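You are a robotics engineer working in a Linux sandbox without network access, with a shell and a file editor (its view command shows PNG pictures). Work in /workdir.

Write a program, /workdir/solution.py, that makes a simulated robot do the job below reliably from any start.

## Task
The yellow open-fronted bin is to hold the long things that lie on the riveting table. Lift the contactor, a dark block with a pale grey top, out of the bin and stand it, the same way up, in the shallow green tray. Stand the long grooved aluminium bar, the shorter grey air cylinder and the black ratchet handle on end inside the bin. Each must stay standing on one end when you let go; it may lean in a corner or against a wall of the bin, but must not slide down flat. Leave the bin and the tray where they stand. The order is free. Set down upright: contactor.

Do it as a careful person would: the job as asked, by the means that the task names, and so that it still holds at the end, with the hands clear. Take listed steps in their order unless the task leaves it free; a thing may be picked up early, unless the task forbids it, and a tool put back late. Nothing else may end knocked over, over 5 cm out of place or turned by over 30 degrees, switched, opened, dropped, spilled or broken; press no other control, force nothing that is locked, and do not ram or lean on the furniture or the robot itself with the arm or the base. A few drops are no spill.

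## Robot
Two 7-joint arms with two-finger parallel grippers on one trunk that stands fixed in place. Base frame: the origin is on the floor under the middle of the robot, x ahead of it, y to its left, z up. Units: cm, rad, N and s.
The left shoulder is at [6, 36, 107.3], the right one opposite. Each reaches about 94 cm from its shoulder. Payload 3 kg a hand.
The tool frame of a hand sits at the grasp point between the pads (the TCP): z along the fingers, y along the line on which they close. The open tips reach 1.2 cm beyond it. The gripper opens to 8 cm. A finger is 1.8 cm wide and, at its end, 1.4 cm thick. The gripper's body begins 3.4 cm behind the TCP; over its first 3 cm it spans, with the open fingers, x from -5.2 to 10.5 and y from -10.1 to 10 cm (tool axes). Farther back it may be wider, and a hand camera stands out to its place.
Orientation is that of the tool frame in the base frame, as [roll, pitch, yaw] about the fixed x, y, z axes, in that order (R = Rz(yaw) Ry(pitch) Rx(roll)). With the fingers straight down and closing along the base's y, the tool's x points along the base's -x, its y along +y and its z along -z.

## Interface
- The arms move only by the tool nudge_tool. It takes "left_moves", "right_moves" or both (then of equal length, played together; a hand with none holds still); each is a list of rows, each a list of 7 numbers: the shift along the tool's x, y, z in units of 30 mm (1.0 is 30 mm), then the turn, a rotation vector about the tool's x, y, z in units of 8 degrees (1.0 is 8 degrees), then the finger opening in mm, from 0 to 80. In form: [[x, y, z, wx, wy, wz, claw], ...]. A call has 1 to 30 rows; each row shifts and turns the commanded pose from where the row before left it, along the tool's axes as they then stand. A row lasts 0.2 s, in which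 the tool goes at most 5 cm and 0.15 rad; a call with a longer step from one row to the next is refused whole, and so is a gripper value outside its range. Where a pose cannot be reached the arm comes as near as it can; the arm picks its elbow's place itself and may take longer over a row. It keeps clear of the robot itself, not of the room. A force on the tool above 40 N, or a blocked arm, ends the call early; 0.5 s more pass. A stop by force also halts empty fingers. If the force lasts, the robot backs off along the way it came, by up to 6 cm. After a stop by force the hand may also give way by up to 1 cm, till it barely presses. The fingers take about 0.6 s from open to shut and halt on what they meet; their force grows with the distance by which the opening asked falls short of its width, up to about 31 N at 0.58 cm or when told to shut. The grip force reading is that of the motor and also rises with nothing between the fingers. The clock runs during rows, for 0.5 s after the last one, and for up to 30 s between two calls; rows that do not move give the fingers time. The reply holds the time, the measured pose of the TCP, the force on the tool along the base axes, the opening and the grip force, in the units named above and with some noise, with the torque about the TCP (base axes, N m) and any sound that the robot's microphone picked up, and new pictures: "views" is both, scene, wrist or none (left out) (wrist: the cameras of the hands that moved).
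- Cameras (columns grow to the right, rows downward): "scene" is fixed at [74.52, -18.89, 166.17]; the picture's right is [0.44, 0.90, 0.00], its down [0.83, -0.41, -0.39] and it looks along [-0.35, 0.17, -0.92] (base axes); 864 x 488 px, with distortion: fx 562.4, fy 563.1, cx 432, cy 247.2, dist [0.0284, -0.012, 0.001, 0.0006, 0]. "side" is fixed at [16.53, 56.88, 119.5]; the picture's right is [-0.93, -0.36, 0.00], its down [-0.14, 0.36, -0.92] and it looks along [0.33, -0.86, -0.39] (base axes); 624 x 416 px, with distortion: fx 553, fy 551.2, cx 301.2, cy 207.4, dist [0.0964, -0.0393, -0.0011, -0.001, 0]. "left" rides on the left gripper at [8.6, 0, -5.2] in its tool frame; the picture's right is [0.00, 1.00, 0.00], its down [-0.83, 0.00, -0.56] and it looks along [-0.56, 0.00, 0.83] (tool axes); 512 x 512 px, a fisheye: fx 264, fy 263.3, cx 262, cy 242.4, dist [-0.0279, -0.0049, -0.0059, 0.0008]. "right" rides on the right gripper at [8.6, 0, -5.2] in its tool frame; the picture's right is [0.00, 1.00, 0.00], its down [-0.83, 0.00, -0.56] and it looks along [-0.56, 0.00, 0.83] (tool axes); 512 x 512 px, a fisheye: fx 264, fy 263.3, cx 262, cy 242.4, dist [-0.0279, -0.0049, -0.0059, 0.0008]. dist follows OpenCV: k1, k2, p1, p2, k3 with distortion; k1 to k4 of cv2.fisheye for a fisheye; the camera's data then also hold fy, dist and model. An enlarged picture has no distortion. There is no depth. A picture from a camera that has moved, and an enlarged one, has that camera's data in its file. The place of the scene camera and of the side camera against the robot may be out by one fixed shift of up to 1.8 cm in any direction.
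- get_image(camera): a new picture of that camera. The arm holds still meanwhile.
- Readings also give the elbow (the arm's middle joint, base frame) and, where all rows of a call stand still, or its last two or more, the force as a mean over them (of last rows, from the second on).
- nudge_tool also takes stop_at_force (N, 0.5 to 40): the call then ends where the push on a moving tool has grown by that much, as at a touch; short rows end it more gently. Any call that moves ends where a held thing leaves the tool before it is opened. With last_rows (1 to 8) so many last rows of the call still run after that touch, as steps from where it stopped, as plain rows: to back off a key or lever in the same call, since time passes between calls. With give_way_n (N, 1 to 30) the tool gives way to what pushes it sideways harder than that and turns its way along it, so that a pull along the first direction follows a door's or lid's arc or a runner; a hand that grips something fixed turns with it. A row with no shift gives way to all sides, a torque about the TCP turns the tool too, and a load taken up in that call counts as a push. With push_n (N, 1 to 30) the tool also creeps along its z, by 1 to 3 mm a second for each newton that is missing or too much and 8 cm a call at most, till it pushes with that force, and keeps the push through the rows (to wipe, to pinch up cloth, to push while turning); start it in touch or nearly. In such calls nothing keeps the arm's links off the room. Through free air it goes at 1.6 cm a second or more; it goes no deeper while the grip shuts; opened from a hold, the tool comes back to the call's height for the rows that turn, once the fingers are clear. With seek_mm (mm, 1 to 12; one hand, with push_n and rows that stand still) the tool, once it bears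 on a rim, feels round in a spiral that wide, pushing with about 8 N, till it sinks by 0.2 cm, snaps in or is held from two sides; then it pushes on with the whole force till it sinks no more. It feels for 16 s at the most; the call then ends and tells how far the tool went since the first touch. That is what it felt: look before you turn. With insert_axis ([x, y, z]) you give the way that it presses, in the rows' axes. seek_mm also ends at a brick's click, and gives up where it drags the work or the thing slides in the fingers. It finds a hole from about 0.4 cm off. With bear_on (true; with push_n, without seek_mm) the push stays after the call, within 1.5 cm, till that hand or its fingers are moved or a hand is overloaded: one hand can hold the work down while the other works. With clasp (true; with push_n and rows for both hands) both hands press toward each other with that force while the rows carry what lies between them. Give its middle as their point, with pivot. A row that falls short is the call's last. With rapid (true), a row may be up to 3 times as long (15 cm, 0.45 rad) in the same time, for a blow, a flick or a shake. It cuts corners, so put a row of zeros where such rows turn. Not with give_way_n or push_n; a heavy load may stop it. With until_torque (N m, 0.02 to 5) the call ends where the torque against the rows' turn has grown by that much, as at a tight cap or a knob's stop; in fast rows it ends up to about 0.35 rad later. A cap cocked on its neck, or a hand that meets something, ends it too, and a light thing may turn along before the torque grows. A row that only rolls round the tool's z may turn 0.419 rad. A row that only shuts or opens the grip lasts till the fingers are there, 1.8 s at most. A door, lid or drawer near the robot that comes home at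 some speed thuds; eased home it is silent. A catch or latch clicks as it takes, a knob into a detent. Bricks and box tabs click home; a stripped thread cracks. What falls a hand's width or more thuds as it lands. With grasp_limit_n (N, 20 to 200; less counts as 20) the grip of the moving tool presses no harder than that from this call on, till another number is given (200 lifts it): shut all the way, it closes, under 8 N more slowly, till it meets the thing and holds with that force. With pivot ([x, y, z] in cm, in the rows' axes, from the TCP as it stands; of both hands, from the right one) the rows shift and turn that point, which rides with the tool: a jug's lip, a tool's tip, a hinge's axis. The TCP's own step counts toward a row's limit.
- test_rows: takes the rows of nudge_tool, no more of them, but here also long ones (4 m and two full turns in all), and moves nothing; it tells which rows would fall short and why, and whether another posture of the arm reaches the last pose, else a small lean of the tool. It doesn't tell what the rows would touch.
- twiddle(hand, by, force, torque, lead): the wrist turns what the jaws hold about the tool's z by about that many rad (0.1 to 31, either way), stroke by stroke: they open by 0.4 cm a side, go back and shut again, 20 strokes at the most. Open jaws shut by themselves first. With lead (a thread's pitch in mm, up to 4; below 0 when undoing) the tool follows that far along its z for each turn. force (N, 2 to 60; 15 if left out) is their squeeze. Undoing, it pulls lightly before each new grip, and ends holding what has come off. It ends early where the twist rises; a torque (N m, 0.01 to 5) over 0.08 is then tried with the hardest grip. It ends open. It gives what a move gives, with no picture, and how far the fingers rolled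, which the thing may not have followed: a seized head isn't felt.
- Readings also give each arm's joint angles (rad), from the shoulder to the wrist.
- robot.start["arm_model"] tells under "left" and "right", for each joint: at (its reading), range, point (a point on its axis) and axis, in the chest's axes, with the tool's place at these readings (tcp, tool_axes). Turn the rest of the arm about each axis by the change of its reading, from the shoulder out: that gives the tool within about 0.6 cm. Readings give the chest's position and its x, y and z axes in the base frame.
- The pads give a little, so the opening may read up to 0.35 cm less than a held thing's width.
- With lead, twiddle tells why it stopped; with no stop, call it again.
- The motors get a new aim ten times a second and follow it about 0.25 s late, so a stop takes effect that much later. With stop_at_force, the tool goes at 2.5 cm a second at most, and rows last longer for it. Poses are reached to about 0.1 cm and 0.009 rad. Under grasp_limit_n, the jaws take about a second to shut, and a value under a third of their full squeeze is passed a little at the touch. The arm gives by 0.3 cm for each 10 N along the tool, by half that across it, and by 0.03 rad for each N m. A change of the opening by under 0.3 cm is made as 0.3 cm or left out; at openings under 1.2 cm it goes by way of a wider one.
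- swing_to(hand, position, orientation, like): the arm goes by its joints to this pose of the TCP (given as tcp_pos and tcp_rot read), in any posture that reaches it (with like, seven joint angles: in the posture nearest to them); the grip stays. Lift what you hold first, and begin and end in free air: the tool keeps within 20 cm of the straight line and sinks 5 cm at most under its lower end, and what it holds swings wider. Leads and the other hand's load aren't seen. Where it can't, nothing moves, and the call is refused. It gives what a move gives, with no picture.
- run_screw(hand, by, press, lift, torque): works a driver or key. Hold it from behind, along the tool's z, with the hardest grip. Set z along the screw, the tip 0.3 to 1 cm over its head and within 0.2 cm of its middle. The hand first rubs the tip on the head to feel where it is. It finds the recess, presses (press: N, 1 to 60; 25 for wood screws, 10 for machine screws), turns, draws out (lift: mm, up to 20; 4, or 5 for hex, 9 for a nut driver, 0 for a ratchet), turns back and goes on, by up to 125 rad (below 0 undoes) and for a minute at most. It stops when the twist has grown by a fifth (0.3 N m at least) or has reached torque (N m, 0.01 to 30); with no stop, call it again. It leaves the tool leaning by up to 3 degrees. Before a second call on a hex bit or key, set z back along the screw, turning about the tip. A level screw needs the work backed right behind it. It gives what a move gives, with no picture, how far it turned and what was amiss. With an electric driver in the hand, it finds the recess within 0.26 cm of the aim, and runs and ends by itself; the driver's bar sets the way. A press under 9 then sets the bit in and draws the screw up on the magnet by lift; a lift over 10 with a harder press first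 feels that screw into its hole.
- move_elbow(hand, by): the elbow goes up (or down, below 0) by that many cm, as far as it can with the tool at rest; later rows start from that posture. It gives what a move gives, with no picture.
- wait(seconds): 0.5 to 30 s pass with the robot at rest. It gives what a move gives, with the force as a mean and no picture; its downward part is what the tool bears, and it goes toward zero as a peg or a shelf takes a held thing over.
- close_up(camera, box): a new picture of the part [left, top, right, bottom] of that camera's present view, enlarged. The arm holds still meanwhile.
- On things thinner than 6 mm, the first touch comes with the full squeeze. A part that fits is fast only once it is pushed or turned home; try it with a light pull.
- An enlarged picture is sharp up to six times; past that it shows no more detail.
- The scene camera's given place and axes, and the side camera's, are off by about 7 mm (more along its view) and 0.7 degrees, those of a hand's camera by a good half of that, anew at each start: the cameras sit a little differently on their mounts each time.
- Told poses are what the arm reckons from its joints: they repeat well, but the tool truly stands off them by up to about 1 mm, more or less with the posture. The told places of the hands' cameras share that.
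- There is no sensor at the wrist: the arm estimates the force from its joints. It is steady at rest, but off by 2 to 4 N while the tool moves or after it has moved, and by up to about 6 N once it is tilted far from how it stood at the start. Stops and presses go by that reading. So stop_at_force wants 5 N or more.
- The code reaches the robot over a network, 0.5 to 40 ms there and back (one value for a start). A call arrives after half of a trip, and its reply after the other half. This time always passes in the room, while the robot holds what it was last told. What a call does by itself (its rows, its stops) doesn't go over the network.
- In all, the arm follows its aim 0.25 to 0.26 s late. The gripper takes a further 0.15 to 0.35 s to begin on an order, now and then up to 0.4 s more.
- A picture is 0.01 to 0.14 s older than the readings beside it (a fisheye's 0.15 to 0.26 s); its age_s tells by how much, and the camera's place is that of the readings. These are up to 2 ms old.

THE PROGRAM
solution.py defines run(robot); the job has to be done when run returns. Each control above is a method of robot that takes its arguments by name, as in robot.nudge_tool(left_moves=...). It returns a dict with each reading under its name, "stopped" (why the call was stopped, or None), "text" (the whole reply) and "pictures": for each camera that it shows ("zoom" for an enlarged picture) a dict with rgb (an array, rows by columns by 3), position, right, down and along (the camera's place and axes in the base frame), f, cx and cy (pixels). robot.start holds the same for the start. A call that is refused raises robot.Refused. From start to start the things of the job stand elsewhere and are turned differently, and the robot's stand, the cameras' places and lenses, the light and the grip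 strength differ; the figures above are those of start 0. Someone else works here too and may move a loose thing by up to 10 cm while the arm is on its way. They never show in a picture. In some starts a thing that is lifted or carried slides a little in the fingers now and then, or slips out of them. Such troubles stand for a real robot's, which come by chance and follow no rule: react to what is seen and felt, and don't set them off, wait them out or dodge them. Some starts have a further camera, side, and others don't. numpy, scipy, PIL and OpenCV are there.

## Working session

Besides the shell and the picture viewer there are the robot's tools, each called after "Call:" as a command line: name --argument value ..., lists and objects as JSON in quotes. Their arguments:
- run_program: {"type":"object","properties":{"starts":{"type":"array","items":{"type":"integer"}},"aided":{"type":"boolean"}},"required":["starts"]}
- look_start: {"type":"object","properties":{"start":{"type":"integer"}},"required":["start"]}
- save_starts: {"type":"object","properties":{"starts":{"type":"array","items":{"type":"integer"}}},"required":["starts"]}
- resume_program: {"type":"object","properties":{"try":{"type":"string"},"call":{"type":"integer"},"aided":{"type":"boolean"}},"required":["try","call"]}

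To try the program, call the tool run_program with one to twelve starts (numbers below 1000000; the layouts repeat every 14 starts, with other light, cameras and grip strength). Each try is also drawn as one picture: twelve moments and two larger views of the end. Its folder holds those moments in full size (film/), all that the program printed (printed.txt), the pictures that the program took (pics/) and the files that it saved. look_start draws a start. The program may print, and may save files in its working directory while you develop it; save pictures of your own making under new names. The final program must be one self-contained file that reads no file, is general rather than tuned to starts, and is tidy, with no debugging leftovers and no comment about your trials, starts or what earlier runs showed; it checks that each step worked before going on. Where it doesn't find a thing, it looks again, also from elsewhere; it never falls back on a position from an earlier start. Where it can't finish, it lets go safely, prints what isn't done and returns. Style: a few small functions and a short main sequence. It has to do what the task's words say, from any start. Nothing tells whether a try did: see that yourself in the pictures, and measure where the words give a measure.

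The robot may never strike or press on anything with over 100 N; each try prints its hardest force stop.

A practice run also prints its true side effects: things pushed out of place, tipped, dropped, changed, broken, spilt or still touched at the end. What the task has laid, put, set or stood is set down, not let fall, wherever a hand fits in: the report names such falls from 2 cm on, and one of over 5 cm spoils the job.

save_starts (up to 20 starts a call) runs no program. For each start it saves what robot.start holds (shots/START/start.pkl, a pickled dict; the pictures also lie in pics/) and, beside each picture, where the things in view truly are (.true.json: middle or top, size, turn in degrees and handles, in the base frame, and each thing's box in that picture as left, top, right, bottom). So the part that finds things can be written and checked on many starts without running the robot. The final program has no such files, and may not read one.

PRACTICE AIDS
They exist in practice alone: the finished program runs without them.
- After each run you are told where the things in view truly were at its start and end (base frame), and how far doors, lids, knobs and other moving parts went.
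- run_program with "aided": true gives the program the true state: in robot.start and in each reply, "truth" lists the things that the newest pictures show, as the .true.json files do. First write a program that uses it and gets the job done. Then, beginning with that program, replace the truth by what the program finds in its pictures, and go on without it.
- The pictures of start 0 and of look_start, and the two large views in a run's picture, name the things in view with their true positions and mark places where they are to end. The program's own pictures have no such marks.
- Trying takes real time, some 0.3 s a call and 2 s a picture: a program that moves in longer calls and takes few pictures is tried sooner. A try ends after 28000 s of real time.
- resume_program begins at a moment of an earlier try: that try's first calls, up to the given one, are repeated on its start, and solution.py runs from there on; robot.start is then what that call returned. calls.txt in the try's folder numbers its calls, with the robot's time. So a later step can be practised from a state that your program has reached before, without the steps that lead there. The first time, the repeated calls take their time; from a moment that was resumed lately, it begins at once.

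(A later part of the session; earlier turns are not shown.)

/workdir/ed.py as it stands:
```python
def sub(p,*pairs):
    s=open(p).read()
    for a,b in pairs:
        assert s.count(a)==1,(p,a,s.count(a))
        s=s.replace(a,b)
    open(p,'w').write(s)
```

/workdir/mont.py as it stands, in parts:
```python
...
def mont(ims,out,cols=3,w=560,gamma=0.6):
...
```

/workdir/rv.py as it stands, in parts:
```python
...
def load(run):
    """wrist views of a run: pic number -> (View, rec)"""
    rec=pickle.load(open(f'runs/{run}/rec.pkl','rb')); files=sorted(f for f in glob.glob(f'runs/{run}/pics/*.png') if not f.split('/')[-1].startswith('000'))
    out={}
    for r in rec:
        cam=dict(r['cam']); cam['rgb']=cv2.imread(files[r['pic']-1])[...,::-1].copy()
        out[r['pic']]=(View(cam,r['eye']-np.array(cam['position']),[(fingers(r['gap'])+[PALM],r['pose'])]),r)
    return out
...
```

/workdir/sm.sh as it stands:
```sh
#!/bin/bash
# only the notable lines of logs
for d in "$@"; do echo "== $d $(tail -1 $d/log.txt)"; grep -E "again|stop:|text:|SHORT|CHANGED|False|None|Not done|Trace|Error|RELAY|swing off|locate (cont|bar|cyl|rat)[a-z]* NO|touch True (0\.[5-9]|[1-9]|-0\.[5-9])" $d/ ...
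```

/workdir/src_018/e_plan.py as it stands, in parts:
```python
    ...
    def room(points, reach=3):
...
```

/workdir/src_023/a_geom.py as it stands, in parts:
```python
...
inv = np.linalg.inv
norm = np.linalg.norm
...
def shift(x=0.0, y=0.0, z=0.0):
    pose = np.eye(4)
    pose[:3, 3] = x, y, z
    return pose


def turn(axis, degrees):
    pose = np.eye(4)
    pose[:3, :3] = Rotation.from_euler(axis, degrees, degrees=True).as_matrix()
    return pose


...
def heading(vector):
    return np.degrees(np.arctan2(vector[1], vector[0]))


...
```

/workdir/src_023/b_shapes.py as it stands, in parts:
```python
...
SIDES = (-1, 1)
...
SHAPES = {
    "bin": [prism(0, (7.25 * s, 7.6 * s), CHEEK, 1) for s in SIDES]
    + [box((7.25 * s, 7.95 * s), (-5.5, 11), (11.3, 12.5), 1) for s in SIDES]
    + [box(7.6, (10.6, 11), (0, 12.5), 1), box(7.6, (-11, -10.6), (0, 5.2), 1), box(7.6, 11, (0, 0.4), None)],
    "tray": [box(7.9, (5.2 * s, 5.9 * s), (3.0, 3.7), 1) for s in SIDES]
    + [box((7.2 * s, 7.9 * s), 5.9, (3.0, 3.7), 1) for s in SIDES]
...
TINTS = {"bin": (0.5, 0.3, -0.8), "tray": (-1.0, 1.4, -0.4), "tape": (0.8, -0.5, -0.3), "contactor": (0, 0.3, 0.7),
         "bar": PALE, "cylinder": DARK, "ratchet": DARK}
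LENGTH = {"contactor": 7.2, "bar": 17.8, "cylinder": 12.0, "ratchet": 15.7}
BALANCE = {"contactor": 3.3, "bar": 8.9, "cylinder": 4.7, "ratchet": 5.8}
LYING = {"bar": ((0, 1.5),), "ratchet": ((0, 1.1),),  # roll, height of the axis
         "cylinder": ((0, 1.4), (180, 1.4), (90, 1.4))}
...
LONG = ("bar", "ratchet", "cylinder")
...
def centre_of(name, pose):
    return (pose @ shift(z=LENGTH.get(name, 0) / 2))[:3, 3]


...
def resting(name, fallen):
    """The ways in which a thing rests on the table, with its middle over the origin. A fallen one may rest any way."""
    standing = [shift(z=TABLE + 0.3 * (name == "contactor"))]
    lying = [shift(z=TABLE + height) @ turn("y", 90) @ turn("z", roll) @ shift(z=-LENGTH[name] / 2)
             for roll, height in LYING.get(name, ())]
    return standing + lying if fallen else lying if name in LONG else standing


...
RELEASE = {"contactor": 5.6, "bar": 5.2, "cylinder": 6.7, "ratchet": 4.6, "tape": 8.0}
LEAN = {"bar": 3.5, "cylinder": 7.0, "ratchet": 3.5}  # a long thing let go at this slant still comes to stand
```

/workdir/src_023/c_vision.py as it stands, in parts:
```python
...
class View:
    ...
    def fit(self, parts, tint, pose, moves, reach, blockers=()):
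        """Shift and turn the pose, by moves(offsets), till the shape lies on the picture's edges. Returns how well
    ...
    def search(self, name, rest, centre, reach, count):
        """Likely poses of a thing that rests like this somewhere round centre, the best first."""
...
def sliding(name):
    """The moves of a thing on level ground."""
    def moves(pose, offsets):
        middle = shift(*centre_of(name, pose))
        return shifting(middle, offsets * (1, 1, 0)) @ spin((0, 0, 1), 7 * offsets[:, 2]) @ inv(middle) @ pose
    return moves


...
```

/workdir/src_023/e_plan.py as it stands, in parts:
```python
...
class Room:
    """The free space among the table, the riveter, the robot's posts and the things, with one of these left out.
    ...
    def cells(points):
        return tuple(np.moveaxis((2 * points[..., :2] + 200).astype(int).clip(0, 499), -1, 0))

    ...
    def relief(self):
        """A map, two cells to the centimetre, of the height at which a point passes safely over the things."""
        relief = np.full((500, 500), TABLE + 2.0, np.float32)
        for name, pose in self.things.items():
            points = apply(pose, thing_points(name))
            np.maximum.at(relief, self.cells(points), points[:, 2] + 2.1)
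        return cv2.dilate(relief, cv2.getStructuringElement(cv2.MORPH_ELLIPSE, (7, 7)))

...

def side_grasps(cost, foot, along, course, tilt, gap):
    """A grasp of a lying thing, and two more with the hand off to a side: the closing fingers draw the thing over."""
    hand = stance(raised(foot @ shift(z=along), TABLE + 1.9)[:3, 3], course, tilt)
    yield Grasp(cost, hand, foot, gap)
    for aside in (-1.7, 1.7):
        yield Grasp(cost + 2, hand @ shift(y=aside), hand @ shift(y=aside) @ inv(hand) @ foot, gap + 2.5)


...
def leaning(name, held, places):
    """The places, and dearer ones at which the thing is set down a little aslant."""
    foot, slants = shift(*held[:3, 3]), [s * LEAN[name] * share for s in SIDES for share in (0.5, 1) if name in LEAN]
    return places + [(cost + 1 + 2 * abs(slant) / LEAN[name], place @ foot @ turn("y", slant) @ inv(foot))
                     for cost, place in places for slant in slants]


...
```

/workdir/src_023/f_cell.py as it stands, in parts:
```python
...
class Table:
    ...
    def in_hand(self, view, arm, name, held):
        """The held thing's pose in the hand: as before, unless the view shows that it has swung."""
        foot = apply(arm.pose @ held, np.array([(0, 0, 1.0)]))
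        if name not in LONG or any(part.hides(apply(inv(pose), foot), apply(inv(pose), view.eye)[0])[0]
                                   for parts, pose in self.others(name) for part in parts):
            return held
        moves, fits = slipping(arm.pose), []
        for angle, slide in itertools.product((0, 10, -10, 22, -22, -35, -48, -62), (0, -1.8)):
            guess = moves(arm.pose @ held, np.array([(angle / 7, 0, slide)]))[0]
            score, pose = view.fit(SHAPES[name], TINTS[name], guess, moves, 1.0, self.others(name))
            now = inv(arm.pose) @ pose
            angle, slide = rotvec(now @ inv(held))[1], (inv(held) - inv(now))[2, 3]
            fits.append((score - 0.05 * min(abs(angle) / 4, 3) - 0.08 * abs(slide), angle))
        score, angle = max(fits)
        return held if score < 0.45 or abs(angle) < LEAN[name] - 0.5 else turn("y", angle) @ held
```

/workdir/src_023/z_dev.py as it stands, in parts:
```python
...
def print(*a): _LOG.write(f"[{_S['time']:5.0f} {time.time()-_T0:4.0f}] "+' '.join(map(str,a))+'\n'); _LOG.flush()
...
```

Call:
run_program --starts '[3,10,27,29,30,32,34,37,40,21]' --aided true

```text
start 3: the program ran to its end; ended at 669 s after 241 calls; force stops 0; side effects: none; picture: runs/023_start3/film.png
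truly, at the start (base frame, cm): contactor middle [56.1, 11.8, 79.0], turned -45.0 degrees; done tray top [76.4, 6.4, 75.3], turned -140.0 degrees; air cylinder middle [78.1, -17.8, 76.3], turned 44.0 degrees; bin top [57.5, 13.2, 75.4], turned -45.0 degrees; profile offcut middle [43.4, 4.4, 76.5], turned 146.0 degrees; ratchet handle middle [67.6, -11.8, 76.1], turned -127.0 degrees; stacking bin middle [57.5, 13.2, 81.2], turned -45.0 degrees; insulating tape middle [45.5, 25.2, 75.9], turned -45.0 degrees; finished parts tray middle [76.4, 6.4, 76.8], turned -140.0 degrees
truly, at the end (base frame, cm): contactor middle [75.3, 4.7, 78.9], turned -51.0 degrees; done tray top [76.4, 6.4, 75.3], turned -140.0 degrees; air cylinder middle [52.8, 9.3, 81.4], turned -55.0 degrees; bin top [57.5, 13.2, 75.4], turned -45.0 degrees; profile offcut middle [59.6, 19.4, 84.3], turned 143.0 degrees; ratchet handle middle [64.5, 2.2, 78.2], turned 47.0 degrees; insulating tape middle [45.5, 25.2, 75.9], turned -45.0 degrees
truly, parts that move: spin riveter air valve turns from 0 (shut) to 90 (open) degrees: 0 at the start, 0 to 0 on the way, 0 at the end

start 10: the program ran to its end; ended at 450 s after 195 calls; force stops 0; side effects: none; picture: runs/023_start10/film.png
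truly, at the start (base frame, cm): contactor middle [73.5, 5.7, 79.0], turned -135.0 degrees; done tray top [61.1, -21.4, 75.3], turned -158.0 degrees; air cylinder middle [48.1, -17.4, 76.3], turned 33.0 degrees; profile offcut middle [77.7, 27.4, 76.5], turned 139.0 degrees; ratchet handle middle [52.8, -4.5, 76.1], turned 47.0 degrees; finished parts tray middle [61.1, -21.4, 76.8], turned -158.0 degrees; stacking bin middle [75.0, 4.2, 81.2], turned -135.0 degrees; spin riveter air valve middle [71.2, -39.1, 81.1], turned to 0.0 degrees (shut 0.0, open 90.0); insulating tape middle [87.0, 16.3, 75.9], turned -135.0 degrees
truly, at the end (base frame, cm): contactor middle [61.2, -21.2, 78.9], turned 172.0 degrees; done tray top [61.1, -21.4, 75.3], turned -158.0 degrees; air cylinder middle [71.5, 7.8, 81.4], turned -136.0 degrees; bin top [75.0, 4.2, 75.4], turned -135.0 degrees; profile offcut middle [80.9, 2.7, 84.3], turned 46.0 degrees; ratchet handle middle [76.1, 5.6, 83.2], turned 46.0 degrees
truly, parts that move: spin riveter air valve turns from 0 (shut) to 90 (open) degrees: 0 at the start, 0 to 0 on the way, 0 at the end; spin riveter loading slide slides from 0 (shut) to 140 (open) mm: 0 at the start, 0 to 0 on the way, 0 at the end; spin riveter peening head slides from 0 (shut) to 60 (open) mm: 0 at the start, 0 to 0 on the way, 0 at the end
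solution.py:1138: RuntimeWarning: invalid value encountered in arcsin
  return f"err{d.tolist()} yaw{yaw:.1f} tilt{t['tilt']}"+(f" est{np.degrees(np.arcsin(pose[2,2])):.0f}" if n in LONG and t['tilt']>5 else '')

start 27: the program ran to its end; ended at 303 s after 150 calls; force stops 0; side effects: none; picture: runs/023_start27/film.png
truly, at the start (base frame, cm): contactor middle [71.8, 14.0, 79.0], turned -90.0 degrees; done tray top [80.6, -7.1, 75.3], turned 94.0 degrees; air cylinder middle [51.8, -3.9, 76.3], turned -51.0 degrees; bin top [73.8, 14.0, 75.4], turned -90.0 degrees; profile offcut middle [51.9, 18.9, 76.5], turned -73.0 degrees; ratchet handle middle [59.0, -20.9, 76.1], turned -46.0 degrees; stacking bin middle [73.8, 14.0, 81.2], turned -90.0 degrees; insulating tape middle [73.8, 31.0, 75.9], turned -90.0 degrees; finished parts tray middle [80.6, -7.1, 76.8], turned 94.0 degrees; spin riveter air valve middle [98.0, -27.4, 81.1], turned to 0.0 degrees (shut 0.0, open 90.0)
truly, at the end (base frame, cm): contactor middle [80.8, -6.8, 78.9], turned 3.0 degrees; done tray top [80.6, -7.1, 75.3], turned 93.0 degrees; air cylinder middle [67.9, 13.9, 81.4], turned -90.0 degrees; bin top [73.8, 14.0, 75.4], turned -90.0 degrees; profile offcut middle [79.2, 10.7, 84.3], turned 83.0 degrees; ratchet handle middle [73.7, 12.1, 83.2], turned -97.0 degrees
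truly, parts that move: spin riveter air valve turns from 0 (shut) to 90 (open) degrees: 0 at the start, 0 to 0 on the way, 0 at the end; spin riveter loading slide slides from 0 (shut) to 140 (open) mm: 0 at the start, 0 to 0 on the way, 0 at the end; spin riveter peening head slides from 0 (shut) to 60 (open) mm: 0 at the start, 0 to 0 on the way, 0 at the end

start 29: the program ran to its end; ended at 381 s after 184 calls; force stops 0; side effects: none; picture: runs/023_start29/film.png
truly, at the start (base frame, cm): contactor middle [75.0, 14.2, 79.0], turned -135.0 degrees; done tray top [62.1, -10.6, 75.3], turned -143.0 degrees; air cylinder middle [38.1, -6.3, 76.3], turned -115.0 degrees; bin top [76.4, 12.8, 75.4], turned -135.0 degrees; profile offcut middle [60.6, 22.3, 76.5], turned -125.0 degrees; ratchet handle middle [50.5, 2.1, 76.1], turned -47.0 degrees; spin riveter air valve middle [64.1, -39.1, 81.1], turned to 0.0 degrees (shut 0.0, open 90.0); finished parts tray middle [62.1, -10.6, 76.8], turned -143.0 degrees; stacking bin middle [76.4, 12.8, 81.2], turned -135.0 degrees; insulating tape middle [88.5, 24.8, 75.9], turned -135.0 degrees; spin riveter peening head middle [89.8, -45.9, 98.9], slid to 0.0 (shut 0.0, open 6.0); spin riveter loading slide middle [88.7, -47.1, 79.7], slid to 0.0 (shut 0.0, open 14.0)
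truly, at the end (base frame, cm): contactor middle [61.7, -10.5, 78.9], turned -143.0 degrees; done tray top [62.1, -10.6, 75.3], turned -143.0 degrees; air cylinder middle [72.4, 17.0, 81.4], turned -135.0 degrees; bin top [76.4, 12.8, 75.4], turned -135.0 degrees; profile offcut middle [78.0, 6.8, 84.3], turned -141.0 degrees; ratchet handle middle [75.3, 11.6, 83.2], turned -141.0 degrees; spin riveter air valve middle [64.1, -39.1, 81.1], turned to 0.0 degrees (shut 0.0, open 90.0)
truly, parts that move: spin riveter air valve turns from 0 (shut) to 90 (open) degrees: 0 at the start, 0 to 0 on the way, 0 at the end; spin riveter peening head slides from 0 (shut) to 60 (open) mm: 0 at the start, 0 to 0 on the way, 0 at the end; spin riveter loading slide slides from 0 (shut) to 140 (open) mm: 0 at the start, 0 to 0 on the way, 0 at the end

start 30: the program ran to its end; ended at 266 s after 125 calls; force stops 0; side effects: none; picture: runs/023_start30/film.png
truly, at the start (base frame, cm): contactor middle [66.3, 10.1, 79.0], turned -135.0 degrees; done tray top [60.5, -15.1, 75.3], turned 34.0 degrees; air cylinder middle [41.8, -18.9, 76.3], turned 117.0 degrees; bin top [67.7, 8.6, 75.4], turned -135.0 degrees; profile offcut middle [53.9, 19.6, 76.5], turned -135.0 degrees; ratchet handle middle [36.6, -0.5, 76.1], turned 32.0 degrees; finished parts tray middle [60.5, -15.1, 76.8], turned 34.0 degrees; spin riveter air valve middle [60.6, -42.7, 81.1], turned to 0.0 degrees (shut 0.0, open 90.0); stacking bin middle [67.7, 8.6, 81.2], turned -135.0 degrees; insulating tape middle [79.8, 20.7, 75.9], turned -135.0 degrees; spin riveter peening head middle [86.3, -49.5, 98.9], slid to 0.0 (shut 0.0, open 6.0)
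truly, at the end (base frame, cm): contactor middle [61.0, -14.9, 78.9], turned 154.0 degrees; done tray top [60.5, -15.1, 75.3], turned 34.0 degrees; air cylinder middle [63.3, 12.7, 81.4], turned -135.0 degrees; bin top [67.7, 8.6, 75.4], turned -135.0 degrees; profile offcut middle [69.4, 2.5, 84.3], turned -141.0 degrees; ratchet handle middle [66.4, 7.3, 83.2], turned -141.0 degrees; spin riveter air valve middle [60.6, -42.7, 81.1], turned to 0.0 degrees (shut 0.0, open 90.0)
truly, parts that move: spin riveter air valve turns from 0 (shut) to 90 (open) degrees: 0 at the start, 0 to 0 on the way, 0 at the end; spin riveter peening head slides from 0 (shut) to 60 (open) mm: 0 at the start, 0 to 0 on the way, 0 at the end; spin riveter loading slide slides from 0 (shut) to 140 (open) mm: 0 at the start, 0 to 0 on the way, 0 at the end

start 32: the program ran to its end; ended at 764 s after 317 calls; force stops 0; side effects: none; picture: runs/023_start32/film.png
truly, at the start (base frame, cm): contactor middle [74.3, 13.5, 79.0], turned -135.0 degrees; done tray top [61.2, -13.9, 75.3], turned -115.0 degrees; air cylinder middle [40.8, -9.0, 76.3], turned 130.0 degrees; profile offcut middle [59.5, 8.3, 76.5], turned 130.0 degrees; ratchet handle middle [47.4, 5.7, 76.1], turned 0.0 degrees; finished parts tray middle [61.2, -13.9, 76.8], turned -115.0 degrees; spin riveter air valve middle [64.1, -39.1, 81.1], turned to 0.0 degrees (shut 0.0, open 90.0); stacking bin middle [75.7, 12.1, 81.2], turned -135.0 degrees
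truly, at the end (base frame, cm): contactor middle [61.5, -13.9, 78.9], turned -175.0 degrees; done tray top [61.2, -13.9, 75.3], turned -115.0 degrees; air cylinder middle [71.6, 16.3, 81.4], turned -135.0 degrees; bin top [75.7, 12.1, 75.4], turned -135.0 degrees; profile offcut middle [77.5, 5.8, 84.3], turned -141.0 degrees; ratchet handle middle [74.5, 11.0, 83.2], turned -141.0 degrees; spin riveter air valve middle [64.1, -39.1, 81.1], turned to 0.0 degrees (shut 0.0, open 90.0)
truly, parts that move: spin riveter air valve turns from 0 (shut) to 90 (open) degrees: 0 at the start, 0 to 0 on the way, 0 at the end; spin riveter loading slide slides from 0 (shut) to 140 (open) mm: 0 at the start, 0 to 0 on the way, 0 at the end; spin riveter peening head slides from 0 (shut) to 60 (open) mm: 0 at the start, 0 to 0 on the way, 0 at the end

start 34: the program ran to its end; ended at 235 s after 121 calls; force stops 0; side effects: none; picture: runs/023_start34/film.png
truly, at the start (base frame, cm): contactor middle [69.1, 8.3, 79.0], turned -135.0 degrees; done tray top [57.1, -20.8, 75.3], turned 40.0 degrees; air cylinder middle [32.5, -9.0, 76.3], turned -110.0 degrees; bin top [70.5, 6.9, 75.4], turned -135.0 degrees; profile offcut middle [63.4, 24.9, 76.5], turned -154.0 degrees; ratchet handle middle [46.4, 1.4, 76.1], turned -163.0 degrees; finished parts tray middle [57.1, -20.8, 76.8], turned 40.0 degrees; spin riveter air valve middle [64.1, -39.1, 81.1], turned to 0.0 degrees (shut 0.0, open 90.0); stacking bin middle [70.5, 6.9, 81.2], turned -135.0 degrees; insulating tape middle [82.5, 18.9, 75.9], turned -135.0 degrees
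truly, at the end (base frame, cm): contactor middle [57.4, -20.3, 78.9], turned 160.0 degrees; done tray top [57.1, -20.8, 75.3], turned 40.0 degrees; air cylinder middle [66.3, 10.9, 81.4], turned -135.0 degrees; bin top [70.5, 6.9, 75.4], turned -135.0 degrees; profile offcut middle [72.1, 0.8, 84.3], turned 40.0 degrees; ratchet handle middle [69.3, 5.5, 83.2], turned -140.0 degrees; spin riveter air valve middle [64.1, -39.1, 81.1], turned to 0.0 degrees (shut 0.0, open 90.0)
truly, parts that move: spin riveter air valve turns from 0 (shut) to 90 (open) degrees: 0 at the start, 0 to 0 on the way, 0 at the end; spin riveter loading slide slides from 0 (shut) to 140 (open) mm: 0 at the start, 0 to 0 on the way, 0 at the end; spin riveter peening head slides from 0 (shut) to 60 (open) mm: 0 at the start, 0 to 0 on the way, 0 at the end

start 37: the program ran to its end; ended at 307 s after 150 calls; force stops 0; side effects: none; picture: runs/023_start37/film.png
truly, at the start (base frame, cm): contactor middle [77.5, 9.6, 79.0], turned -135.0 degrees; done tray top [61.0, -23.2, 75.3], turned 55.0 degrees; air cylinder middle [43.6, -20.2, 76.3], turned 22.0 degrees; bin top [78.9, 8.2, 75.4], turned -135.0 degrees; profile offcut middle [67.3, 21.4, 76.5], turned -140.0 degrees; ratchet handle middle [57.6, -1.2, 76.1], turned -105.0 degrees; spin riveter air valve middle [67.6, -42.7, 81.1], turned to 0.0 degrees (shut 0.0, open 90.0); finished parts tray middle [61.0, -23.2, 76.8], turned 55.0 degrees; stacking bin middle [78.9, 8.2, 81.2], turned -135.0 degrees; insulating tape middle [90.9, 20.2, 75.9], turned -135.0 degrees; spin riveter peening head middle [93.3, -49.5, 98.9], slid to 0.0 (shut 0.0, open 6.0); spin riveter loading slide middle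 [92.2, -50.6, 79.7], slid to 0.0 (shut 0.0, open 14.0)
truly, at the end (base frame, cm): contactor middle [61.5, -23.7, 78.9], turned 146.0 degrees; done tray top [61.0, -23.2, 75.3], turned 55.0 degrees; air cylinder middle [74.8, 12.1, 81.4], turned -134.0 degrees; bin top [78.9, 8.2, 75.4], turned -135.0 degrees; profile offcut middle [84.9, 6.6, 84.3], turned -112.0 degrees; ratchet handle middle [77.5, 7.4, 83.2], turned 69.0 degrees; spin riveter air valve middle [67.6, -42.7, 81.1], turned to 0.0 degrees (shut 0.0, open 90.0)
truly, parts that move: spin riveter air valve turns from 0 (shut) to 90 (open) degrees: 0 at the start, 0 to 0 on the way, 0 at the end; spin riveter peening head slides from 0 (shut) to 60 (open) mm: 0 at the start, 0 to 0 on the way, 0 at the end; spin riveter loading slide slides from 0 (shut) to 140 (open) mm: 0 at the start, 0 to 0 on the way, 0 at the end

start 40: the program ran to its end; ended at 329 s after 160 calls; force stops 0; side effects: none; picture: runs/023_start40/film.png
truly, at the start (base frame, cm): contactor middle [72.5, 11.8, 79.0], turned -135.0 degrees; done tray top [54.9, -23.0, 75.3], turned 26.0 degrees; air cylinder middle [34.5, -6.1, 76.3], turned 143.0 degrees; profile offcut middle [56.7, 16.7, 76.5], turned -130.0 degrees; ratchet handle middle [44.4, 2.2, 76.1], turned 157.0 degrees; finished parts tray middle [54.9, -23.0, 76.8], turned 26.0 degrees; spin riveter air valve middle [60.6, -42.7, 81.1], turned to 0.0 degrees (shut 0.0, open 90.0); stacking bin middle [74.0, 10.3, 81.2], turned -135.0 degrees; spin riveter peening head middle [86.3, -49.5, 98.9], slid to 0.0 (shut 0.0, open 6.0); insulating tape middle [86.0, 22.4, 75.9], turned -135.0 degrees; spin riveter loading slide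 middle [85.1, -50.6, 79.7], slid to 0.0 (shut 0.0, open 14.0)
truly, at the end (base frame, cm): contactor middle [54.9, -22.9, 78.9], turned 116.0 degrees; done tray top [54.9, -23.0, 75.3], turned 26.0 degrees; air cylinder middle [69.7, 14.7, 81.4], turned -136.0 degrees; bin top [74.0, 10.4, 75.4], turned -135.0 degrees; profile offcut middle [80.3, 8.9, 84.3], turned 51.0 degrees; ratchet handle middle [75.4, 11.7, 83.2], turned 51.0 degrees; spin riveter air valve middle [60.6, -42.7, 81.1], turned to 0.0 degrees (shut 0.0, open 90.0)
truly, parts that move: spin riveter air valve turns from 0 (shut) to 90 (open) degrees: 0 at the start, 0 to 0 on the way, 0 at the end; spin riveter peening head slides from 0 (shut) to 60 (open) mm: 0 at the start, 0 to 0 on the way, 0 at the end; spin riveter loading slide slides from 0 (shut) to 140 (open) mm: 0 at the start, 0 to 0 on the way, 0 at the end

start 21: the program ran to its end; ended at 274 s after 124 calls; force stops 0; side effects: none; picture: runs/023_start21/film.png
truly, at the start (base frame, cm): contactor middle [67.1, 6.3, 79.0], turned -135.0 degrees; done tray top [53.7, -16.4, 75.3], turned 47.0 degrees; air cylinder middle [31.0, -8.4, 76.3], turned 115.0 degrees; bin top [68.5, 4.9, 75.4], turned -135.0 degrees; profile offcut middle [50.9, 13.4, 76.5], turned -122.0 degrees; ratchet handle middle [41.0, -0.5, 76.1], turned 111.0 degrees; finished parts tray middle [53.7, -16.4, 76.8], turned 47.0 degrees; spin riveter air valve middle [64.1, -39.1, 81.1], turned to 0.0 degrees (shut 0.0, open 90.0); stacking bin middle [68.5, 4.9, 81.2], turned -135.0 degrees; insulating tape middle [80.5, 16.9, 75.9], turned -135.0 degrees
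truly, at the end (base frame, cm): contactor middle [53.9, -16.6, 78.9], turned -133.0 degrees; done tray top [53.7, -16.4, 75.3], turned 47.0 degrees; air cylinder middle [64.2, 8.8, 81.4], turned -135.0 degrees; bin top [68.5, 4.9, 75.4], turned -135.0 degrees; profile offcut middle [74.5, 3.1, 84.3], turned 49.0 degrees; ratchet handle middle [69.9, 5.9, 83.2], turned 50.0 degrees; spin riveter air valve middle [64.1, -39.1, 81.1], turned to 0.0 degrees (shut 0.0, open 90.0)
truly, parts that move: spin riveter air valve turns from 0 (shut) to 90 (open) degrees: 0 at the start, 0 to 0 on the way, 0 at the end
solution.py:1138: RuntimeWarning: invalid value encountered in arcsin
  return f"err{d.tolist()} yaw{yaw:.1f} tilt{t['tilt']}"+(f" est{np.degrees(np.arcsin(pose[2,2])):.0f}" if n in LONG and t['tilt']>5 else '')
```

```bash
cd /workdir; ./sm.sh runs/023_start{10,27,29,30,32,34,37,40,21} | sed 's/: the held thing left the tool.*\[\[/ left [/' ; ./sm.sh runs/023_start3
```

```text
== runs/023_start10 [  450 1412] END
32 AGAIN: the contactor has to be taken another way
61 stop: row 5 (left hand) left [73.38, 5.95, 89.13]]
62 AGAIN: the contactor slipped out
184 PLAN ('ratchet', 'right', 'RELAY', 0.0)
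294 PLAN ('cylinder', 'left', 'RELAY', 0.0)
329 AGAIN: the cylinder has to be taken another way
335 PLAN ('cylinder', 'left', 'RELAY', 0.0)
429 p56 held cylinder 0.51 a4.3 s0.2 | 0.71 a8.5 s0.2 | CHANGED gap2.69 z3.1 err[-0.1, 0.2, -0.2] yaw-6.7 tilt90 est82
444 PLAN None
== runs/023_start27 [  303 1022] END
48 AGAIN: the contactor could not be set down in its place
57 PLAN ('contactor', 'left', 'RELAY', 0.0)
86 p10 locate contactor NO 0.00/0.00 d12 err[0.1, 0.0, -0.1] yaw-0.1
298 PLAN None
== runs/023_start29 [  381 1278] END
76 stop: row 5 (left hand) left [75.02, 14.3, 89.24]]
76 AGAIN: the contactor slipped out
207 PLAN ('ratchet', 'left', 'RELAY', 0.0)
240 p38 held ratchet 0.78 a-3.7 s-0.0 | 0.79 a-3.8 s-0.0 | CHANGED gap2.58 z2.7 err[0.0, 0.0, 0.1] yaw0.3
260 p42 locate cylinder NO 0.35/0.35 d40 err[-0.1, -0.1, 0.1] yaw0.4
319 AGAIN: the cylinder has to be taken another way
377 PLAN None
== runs/023_start30 [  266  937] END
262 PLAN None
== runs/023_start32 [  763 2255] END
58 p7 locate bar NO 0.70/0.00 d39 err[0.0, -0.0, 0.0] yaw-0.4
72 p10 locate contactor NO 0.00/0.00 d11 err[-0.2, -0.2, -0.1] yaw0.7
148 stop: row 17 (right hand) left [61.59, 8.28, 92.42]]
149 AGAIN: the bar slipped out
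232 stop: row 7 (right hand) left [58.11, 11.26, 87.31]]
233 AGAIN: the bar slipped out
313 stop: row 17 (right hand) left [60.95, 9.73, 92.4]]
314 AGAIN: the bar slipped out
413 PLAN ('ratchet', 'right', 'RELAY', 0.0)
447 stop: row 13 (right hand) left [49.86, 2.48, 78.97]]
448 AGAIN: the ratchet slipped out
486 PLAN ('ratchet', 'left', 'RELAY', 0.0)
529 stop: row 7 (left hand) left [52.51, 5.79, 78.95]]
530 AGAIN: the ratchet slipped out
567 PLAN ('ratchet', 'left', 'RELAY', 0.0)
608 stop: row 8 (left hand) left [54.07, 8.68, 78.97]]
609 AGAIN: the ratchet slipped out
758 PLAN None
== runs/023_start34 [  235  865] END
154 p24 held ratchet 0.80 a0.7 s-0.3 | 0.88 a-3.3 s-0.3 | CHANGED gap1.19 z0.6 err[0.2, -0.3, 0.3] yaw75.9 tilt90 est87
164 p26 held ratchet 0.83 a3.1 s-0.2 | 0.85 a3.3 s-0.2 | CHANGED gap1.19 z0.6 err[0.1, -0.0, 0.2] yaw-2.3 tilt87 est87
230 PLAN None
== runs/023_start37 [  307 1098] END
70 p10 locate contactor NO 0.00/0.00 d11 err[-0.0, 0.1, -0.1] yaw-0.7
174 p27 held ratchet 1.35 a-4.3 s-0.5 | 1.35 a-4.3 s-0.5 | CHANGED gap1.15 z6.5 err[0.0, -0.1, 0.2] yaw-15.8 tilt89 est86
194 PLAN ('cylinder', 'left', 'RELAY', 0.0)
303 PLAN None
== runs/023_start40 [  329 1172] END
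31 AGAIN: the contactor has to be taken another way
143 p21 locate cylinder NO 0.53/0.28 d38 err[-0.0, -0.2, 0.1] yaw-0.7
152 AGAIN: the ratchet has to be taken another way
157 PLAN ('ratchet', 'left', 'RELAY', 0.0)
325 PLAN None
== runs/023_start21 [  274  987] END
81 p10 locate contactor NO 0.00/0.00 d12 err[-0.1, -0.2, -0.1] yaw-0.1
268 PLAN None
== runs/023_start3 [  669 2099] END
45 p5 locate contactor NO 0.00/0.00 d12 err[-0.0, 0.1, -0.1] yaw-1.0
94 stop: row 9 (right hand): the held thing left the tool; the comma [[44.13, 3.8, 88.69]]
95 AGAIN: the bar slipped out
192 stop: row 30 (right hand): the held thing left the tool; the comm [[59.78, -3.4, 89.16]]
193 stop: row 1 (right hand): the held thing left the tool; the comma [[59.78, -3.4, 89.13]]
193 AGAIN: the ratchet slipped out
200 p28 locate ratchet NO 0.00/0.00 d0 
208 p29 locate ratchet NO 0.15/0.07 d35 err[-7.0, 3.0, 4.6] yaw-47.0 tilt16 est90
216 p30 locate ratchet NO 0.46/0.43 d39 err[-18.0, -11.1, -2.1] yaw87.6 tilt16 est0
224 p31 locate ratchet NO 0.25/0.19 d37 err[-1.5, -3.0, -2.1] yaw-28.9 tilt16 est0
233 p32 locate ratchet NO 0.00/0.00 d0 
242 p33 locate ratchet NO 0.13/0.06 d51 err[16.0, 13.9, 4.6] yaw-47.0 tilt16 est90
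252 p34 locate ratchet NO 0.23/0.00 d35 err[11.5, 9.4, 4.6] yaw-47.0 tilt16 est90
252 PLAN ('cylinder', 'right', 'RELAY', 0.0)
290 stop: row 5 (right hand): the held thing left the tool; the comma [[77.36, -16.93, 78.92]]
291 AGAIN: the cylinder slipped out
299 p39 locate ratchet NO 0.00/0.00 d0 
299 PLAN ('cylinder', 'right', 'RELAY', 0.0)
415 stop: row 6 (right hand): the held thing left the tool; the comma [[70.22, -11.8, 81.01]]
416 AGAIN: the cylinder slipped out
424 p52 locate ratchet NO 0.00/0.00 d0 
484 stop: row 12 (right hand): the held thing left the tool; the comm [[64.06, -7.99, 83.57]]
484 AGAIN: the cylinder slipped out
492 p57 locate ratchet NO 0.00/0.00 d0 
559 p63 held cylinder 0.50 a3.2 s-0.0 | 0.73 a36.2 s-0.6 | CHANGED gap2.7 z4.0 err[-0.5, -0.5, -0.0] yaw-19.3 tilt89 est54
580 AGAIN: the cylinder could not be set down in its place
589 p64 locate ratchet NO 0.00/0.00 d0 
659 touch True 0.51
665 PLAN None
669 Not done: the ratchet is not seen standing in its place
```

View /workdir/runs/023_start3/film.png

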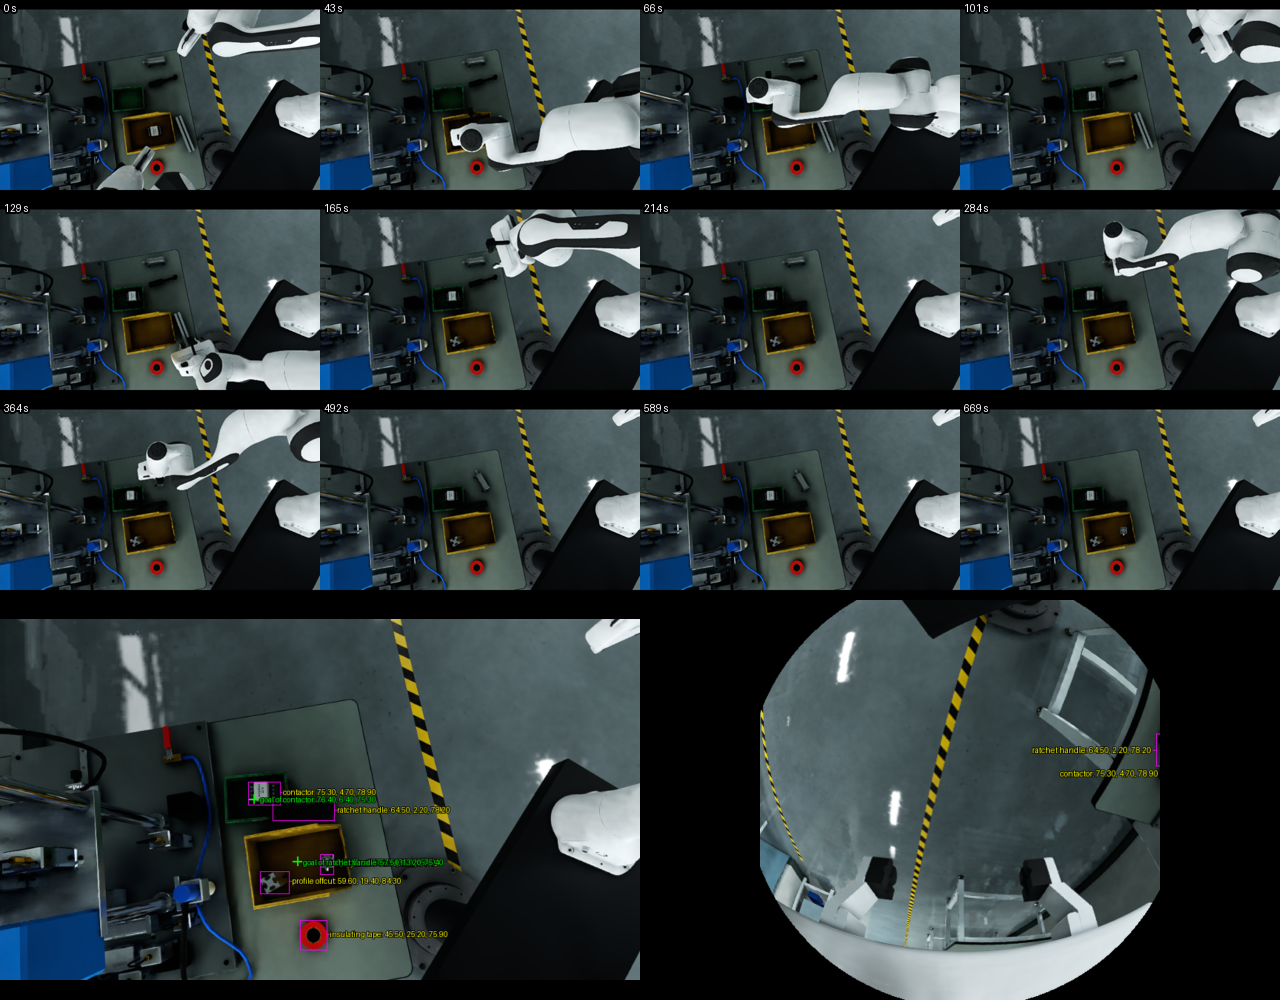

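```bash
cd /workdir; cat > h1.py <<'E'
import re,glob,sys,collections
R=collections.defaultdict(list)
for f in sorted(sum([glob.glob(f'runs/{r}_start*/log.txt') for r in sys.argv[1:]],[])):
    for l in open(f):
        m=re.search(r'p(\d+) held (\w+) +(.*?)(CHANGED)? gap(\S+) z(\S+) err.*tilt(\d+) est(\d+)',l)
        if m and m[2]!='contactor':
            t,e=int(m[7]),int(m[8]); t2=t
            d=min(abs(t-e),abs(180-t-e))
            R[m[2]].append((d,bool(m[4]),f.split('/')[1][9:],m[1],m[3],m[6],t,e))
for n,v in R.items():
    print(n,len(v),'hist',collections.Counter(x[0] for x in v).most_common())
    for x in v:
        if x[0]>=4 or x[1]: print('  ',x)
E
python3 h1.py 023
```

```text
bar 30 hist [(0, 20), (1, 10)]
ratchet 32 hist [(0, 14), (1, 11), (3, 4), (5, 2), (2, 1)]
   (3, True, '34', '24', '0.80 a0.7 s-0.3 | 0.88 a-3.3 s-0.3 | ', '0.6', 90, 87)
   (0, True, '34', '26', '0.83 a3.1 s-0.2 | 0.85 a3.3 s-0.2 | ', '0.6', 87, 87)
   (3, True, '37', '27', '1.35 a-4.3 s-0.5 | 1.35 a-4.3 s-0.5 | ', '6.5', 89, 86)
   (5, False, '37', '29', '1.01 a0.7 s-0.5 | 1.01 a0.7 s-0.5 | ', '2.0', 85, 90)
   (5, False, '37', '30', '0.99 a2.8 s-0.4 | 0.99 a2.8 s-0.4 | ', '0.6', 85, 90)
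cylinder 33 hist [(0, 9), (2, 9), (1, 8), (8, 3), (3, 3), (35, 1)]
   (8, True, '10', '56', '0.51 a4.3 s0.2 | 0.71 a8.5 s0.2 | ', '3.1', 90, 82)
   (8, False, '10', '57', '', '3.2', 98, 90)
   (8, False, '10', '58', '', '0.4', 98, 90)
   (35, True, '3', '63', '0.50 a3.2 s-0.0 | 0.73 a36.2 s-0.6 | ', '4.0', 89, 54)
```

```bash
cd /workdir; cat rv.py; python3 - <<'E'
from ed import sub
sub('src/b_shapes.py',('LEAN = {"bar": 3.5, "cylinder": 7.0, "ratchet": 3.5}  # a long thing let go at this slant still comes to stand','TIPPING = {"bar": 9.0, "cylinder": 17.0, "ratchet": 11.0}  # the slant beyond which a standing thing falls over'))
sub('src/e_plan.py',('''    foot, slants = shift(*held[:3, 3]), [s * LEAN[name] * share for s in SIDES for share in (0.5, 1) if name in LEAN]
    return places + [(cost + 1 + 2 * abs(slant) / LEAN[name], place @ foot @ turn("y", slant) @ inv(foot))
                     for cost, place in places for slant in slants]''','''    foot = shift(*held[:3, 3])
    return places + [(cost + 1 + 5 * abs(share), place @ foot @ turn("y", share * TIPPING[name]) @ inv(foot))
                     for cost, place in places for share in (-0.4, -0.2, 0.2, 0.4) if name in LONG]'''))
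sub('src/f_cell.py',('score - 0.05 * min(abs(angle) / 4, 3) - 0.08 * abs(slide)','score - min(0.02 * abs(angle), 0.3) - 0.08 * abs(slide)'),
 ('abs(angle) < LEAN[name] - 0.5','abs(angle) < 0.55 * TIPPING[name]'))
E
sed -i 's/np.arcsin(pose\[2,2\])/np.arcsin(np.clip(pose[2,2],-1,1))/' src/z_dev.py
python3 - <<'E'
from rv import *
import glob
fs=sorted(glob.glob('runs/023_start3/pics/*.png'),key=lambda f:f); fs=[f for f in fs if not f.split('/')[-1].startswith('000')]
print(fs[27:34]); mont([fs[27],fs[28],fs[29],fs[30],fs[32],fs[33]],'m.png',3,460,0.55)
E
```

```text
from dev import *
from t1 import draw,bgr
def load(run):
    """wrist views of a run: pic number -> (View, rec)"""
    rec=pickle.load(open(f'runs/{run}/rec.pkl','rb')); files=sorted(f for f in glob.glob(f'runs/{run}/pics/*.png') if not f.split('/')[-1].startswith('000'))
    out={}
    for r in rec:
        cam=dict(r['cam']); cam['rgb']=cv2.imread(files[r['pic']-1])[...,::-1].copy()
        out[r['pic']]=(View(cam,r['eye']-np.array(cam['position']),[(fingers(r['gap'])+[PALM],r['pose'])]),r)
    return out
def crop(im,V,pt,k,half):
    u,v=(V.project(np.array(pt))*k).astype(int); im=np.pad(im,((half,half),(half,half),(0,0))); return im[v:v+2*half,u:u+2*half]
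['runs/023_start3/pics/114_scene.png', 'runs/023_start3/pics/116_left.png', 'runs/023_start3/pics/120_right.png', 'runs/023_start3/pics/123_left.png', 'runs/023_start3/pics/127_right.png', 'runs/023_start3/pics/131_left.png', 'runs/023_start3/pics/135_right.png']
```

View /workdir/m.png

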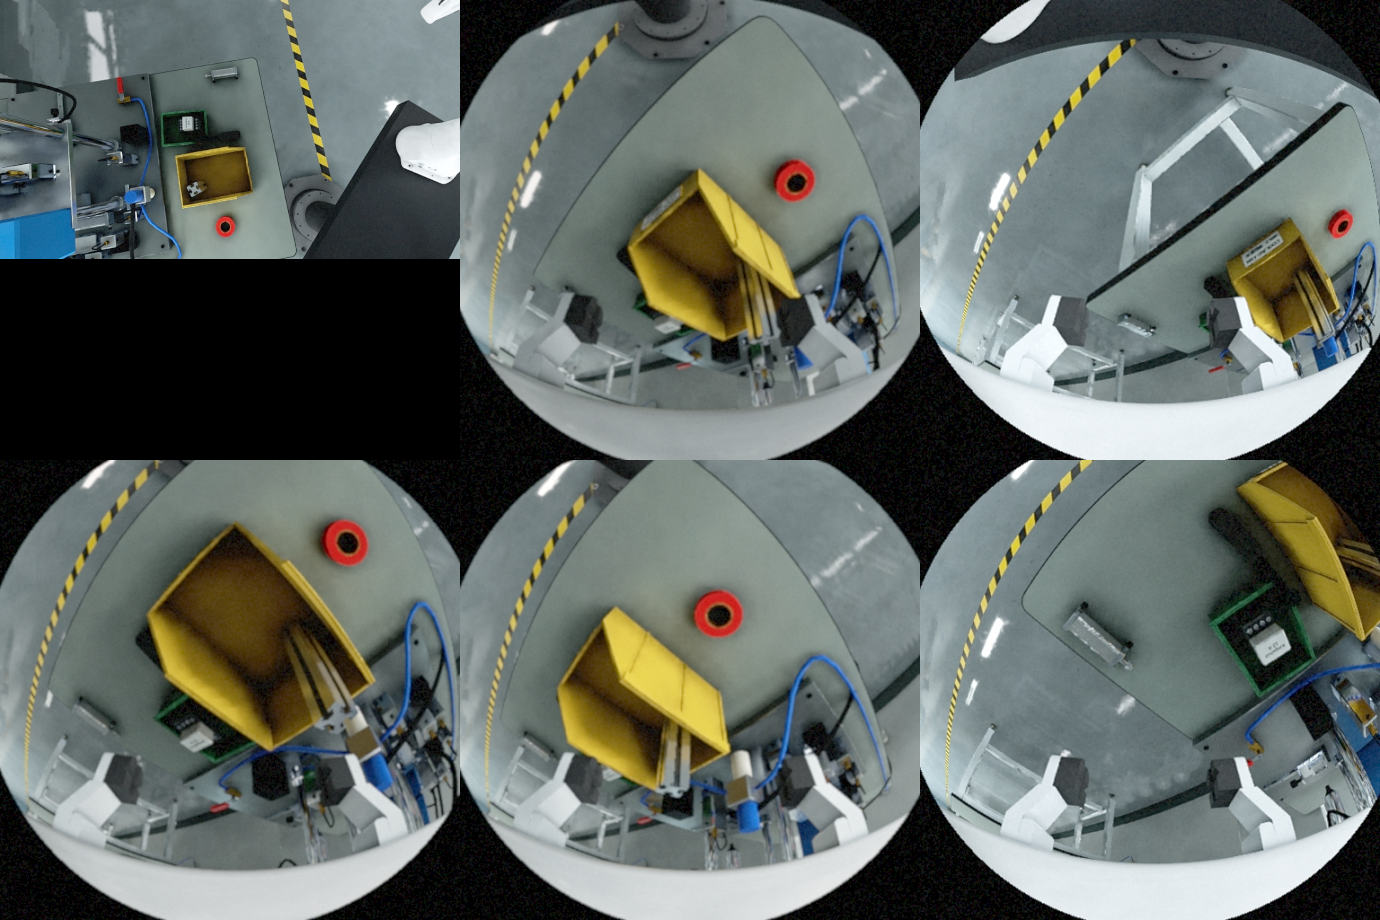

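```bash
cd /workdir; python3 - <<'E'
from ed import sub
sub('src/e_plan.py',('''

def side_grasps(''','''
    def dropping(self, name):
        """The moves of a long thing that lies as low as it can on the table and across the other things."""
        along, slants = np.linspace(1, LENGTH[name] - 1, 12) - BALANCE[name], np.radians(np.arange(-40, 41))

        def moves(pose, offsets):
            poses = sliding(name)(pose, offsets) @ shift(z=BALANCE[name])
            ahead = poses[:, :3, 2] * (1, 1, 0) / norm(poses[:, :2, 2], axis=1, keepdims=True)
            below = self.relief[self.cells(poses[:, None, :3, 3] + along[:, None] * ahead[:, None])]
            heights = (below[:, None] - np.tan(slants)[:, None] * along).max(2) - 2.05 + LYING[name][0][1]
            lift = slants[heights.argmin(1)] - np.arcsin(poses[:, 2, 2])
            poses[:, :3, :3] = Rotation.from_rotvec(np.cross(ahead, (0, 0, 1)) * lift[:, None]).as_matrix() @ poses[:, :3, :3]
            poses[:, 2, 3] = heights.min(1)
            return poses @ shift(z=-BALANCE[name])
        return moves


def side_grasps('''))
E
cat > t7.py <<'E'
from rv import *
V=load('023_start3'); n='ratchet'
W=dict(V[34][1]['things']); room=Room(W,n); mv=room.dropping(n)
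T=shift(64.5,2.2,78.2)@turn('z',47)@turn('y',90-16)@shift(z=-7.85)
fs=sorted(f for f in glob.glob('runs/023_start3/pics/*.png') if not f.split('/')[-1].startswith('000'))
cam=json.load(open(fs[27][:-3]+'json')) if os.path.exists(fs[27][:-3]+'json') else None
print(cam and cam.keys(), mv(T,np.zeros((1,3)))[0][:3,2:].round(2).T, T[:3,2:].round(2).T)
oth=[(SHAPES[k],p) for k,p in W.items()]; ims=[]
for pic in (30,32,34):
    v=V[pic][0]
    sc,p=v.fit(SHAPES[n],TINTS[n],T,mv,.9,oth); print(pic,'truth fit',round(sc,2),centre_of(n,p).round(1),np.degrees(np.arcsin(p[2,2])).round())
    for g in v.search(n,resting(n,False)[0],(58,0),42,7):
        g=mv(g,np.zeros((1,3)))[0]; sc,p=v.fit(SHAPES[n],TINTS[n],g,mv,.9,oth); print('    ',round(sc,2),centre_of(n,p).round(1),round(heading(p[:3,2])),np.degrees(np.arcsin(p[2,2])).round())
E
python3 t7.py; sed -n 1,30p t1.py
```

```text
dict_keys(['position', 'right', 'down', 'along', 'f', 'cx', 'cy', 'fy', 'dist', 'model', 'age_s']) [[ 0.64  0.68  0.36]
 [59.46 -3.2  75.81]] [[ 0.66  0.7   0.28]
 [59.35 -3.32 76.04]]
30 truth fit 0.48 [64.8  1.8 78.6] 21.0
     0.26 [64.  26.  90.3] -141 40.0
     0.42 [62.1 25.9 91.3] -127 40.0
     0.29 [65.9 29.3 84.6] -143 40.0
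     0.41 [97.6  9.7 76. ] -160 0.0
     0.46 [46.4 -8.8 76. ] 134 0.0
     0.43 [26.9 12.1 76. ] -56 0.0
     0.43 [27.6 10.2 76. ] 134 0.0
32 truth fit 0.61 [64.6  2.1 78.6] 21.0
     0.5 [95.3  2.6 76. ] 142 0.0
     0.56 [94.2  2.  76. ] -37 0.0
     0.7 [98.3 39.9 76. ] 46 0.0
     0.32 [79.6  2.6 80.1] 30 -2.0
     0.72 [94.6 35.9 76. ] 47 0.0
     0.0 [64.2 26.8 86.4] 80 -40.0
     0.0 [64.6 30.4 83.3] 85 -40.0
34 truth fit 0.6 [64.8  2.  78.6] 21.0
     0.59 [93.3  2.1 76. ] 133 0.0
     0.63 [93.7  2.1 76. ] -40 0.0
     0.55 [79.7  3.  79.9] 35 0.0
     0.27 [77.4 17.7 79.4] -58 27.0
     0.37 [79.4  3.3 79.9] -139 -0.0
     0.45 [90.9  4.6 76. ] 133 0.0
     0.4 [98.7 32.3 76. ] 46 0.0
from dev import *
from truth import truth
import sys
def draw(im,V,parts,pose,col,k=1,blockers=()):
    p,st,side,w=outline(parts,pose,V.eye,blockers)
    a=(V.project(apply(pose,p-st/2))+.5)*k-.5; b=(V.project(apply(pose,p+st/2))+.5)*k-.5
    for u,v,s in zip(a,b,side):
        if abs(u).max()<1e4 and abs(v).max()<1e4: cv2.line(im,tuple((u*8).astype(int)),tuple((v*8).astype(int)),col if s==0 else (255,0,255),1,cv2.LINE_AA,3)
def bgr(c,k=1): return cv2.resize((255*(c['rgb'][:,:,::-1]/255)**.6).astype(np.uint8),None,fx=k,fy=k,interpolation=cv2.INTER_CUBIC)
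if __name__=='__main__':
  for s in map(int,sys.argv[1:]):
    S=pickle.load(open(f'shots/{s}/start.pkl','rb')); W=tworld(truth(s).values()); V=View(S['pictures']['scene'])
    out=[]; t=time.time()
    for n in SHAPES:
        rest=resting(n,TABLE+(.4 if n=='contactor' else 0))[0]
        C=[V.fit(SHAPES[n],TINTS[n],p,sliding(n),.8) for p in V.search(n,rest,(58,0),42,6)]
        if n not in W: out.append(f'{n[:4]} ?? {max(c[0] for c in C):.2f}'); continue
        good=[norm(centre_of(n,p)-centre_of(n,W[n]))<3 and (apart(p,W[n])[1]<15 or n in('bar','tray','contactor','tape')) for _,p in C]
        g=max([c[0] for c,k in zip(C,good) if k],default=0); b=max([c[0] for c,k in zip(C,good) if not k],default=0)
        out.append(f'{n[:4]} {g:.2f}/{b:.2f}'+('!' if g<=b else ' '))
    print(s,*out,round(time.time()-t,1))
```

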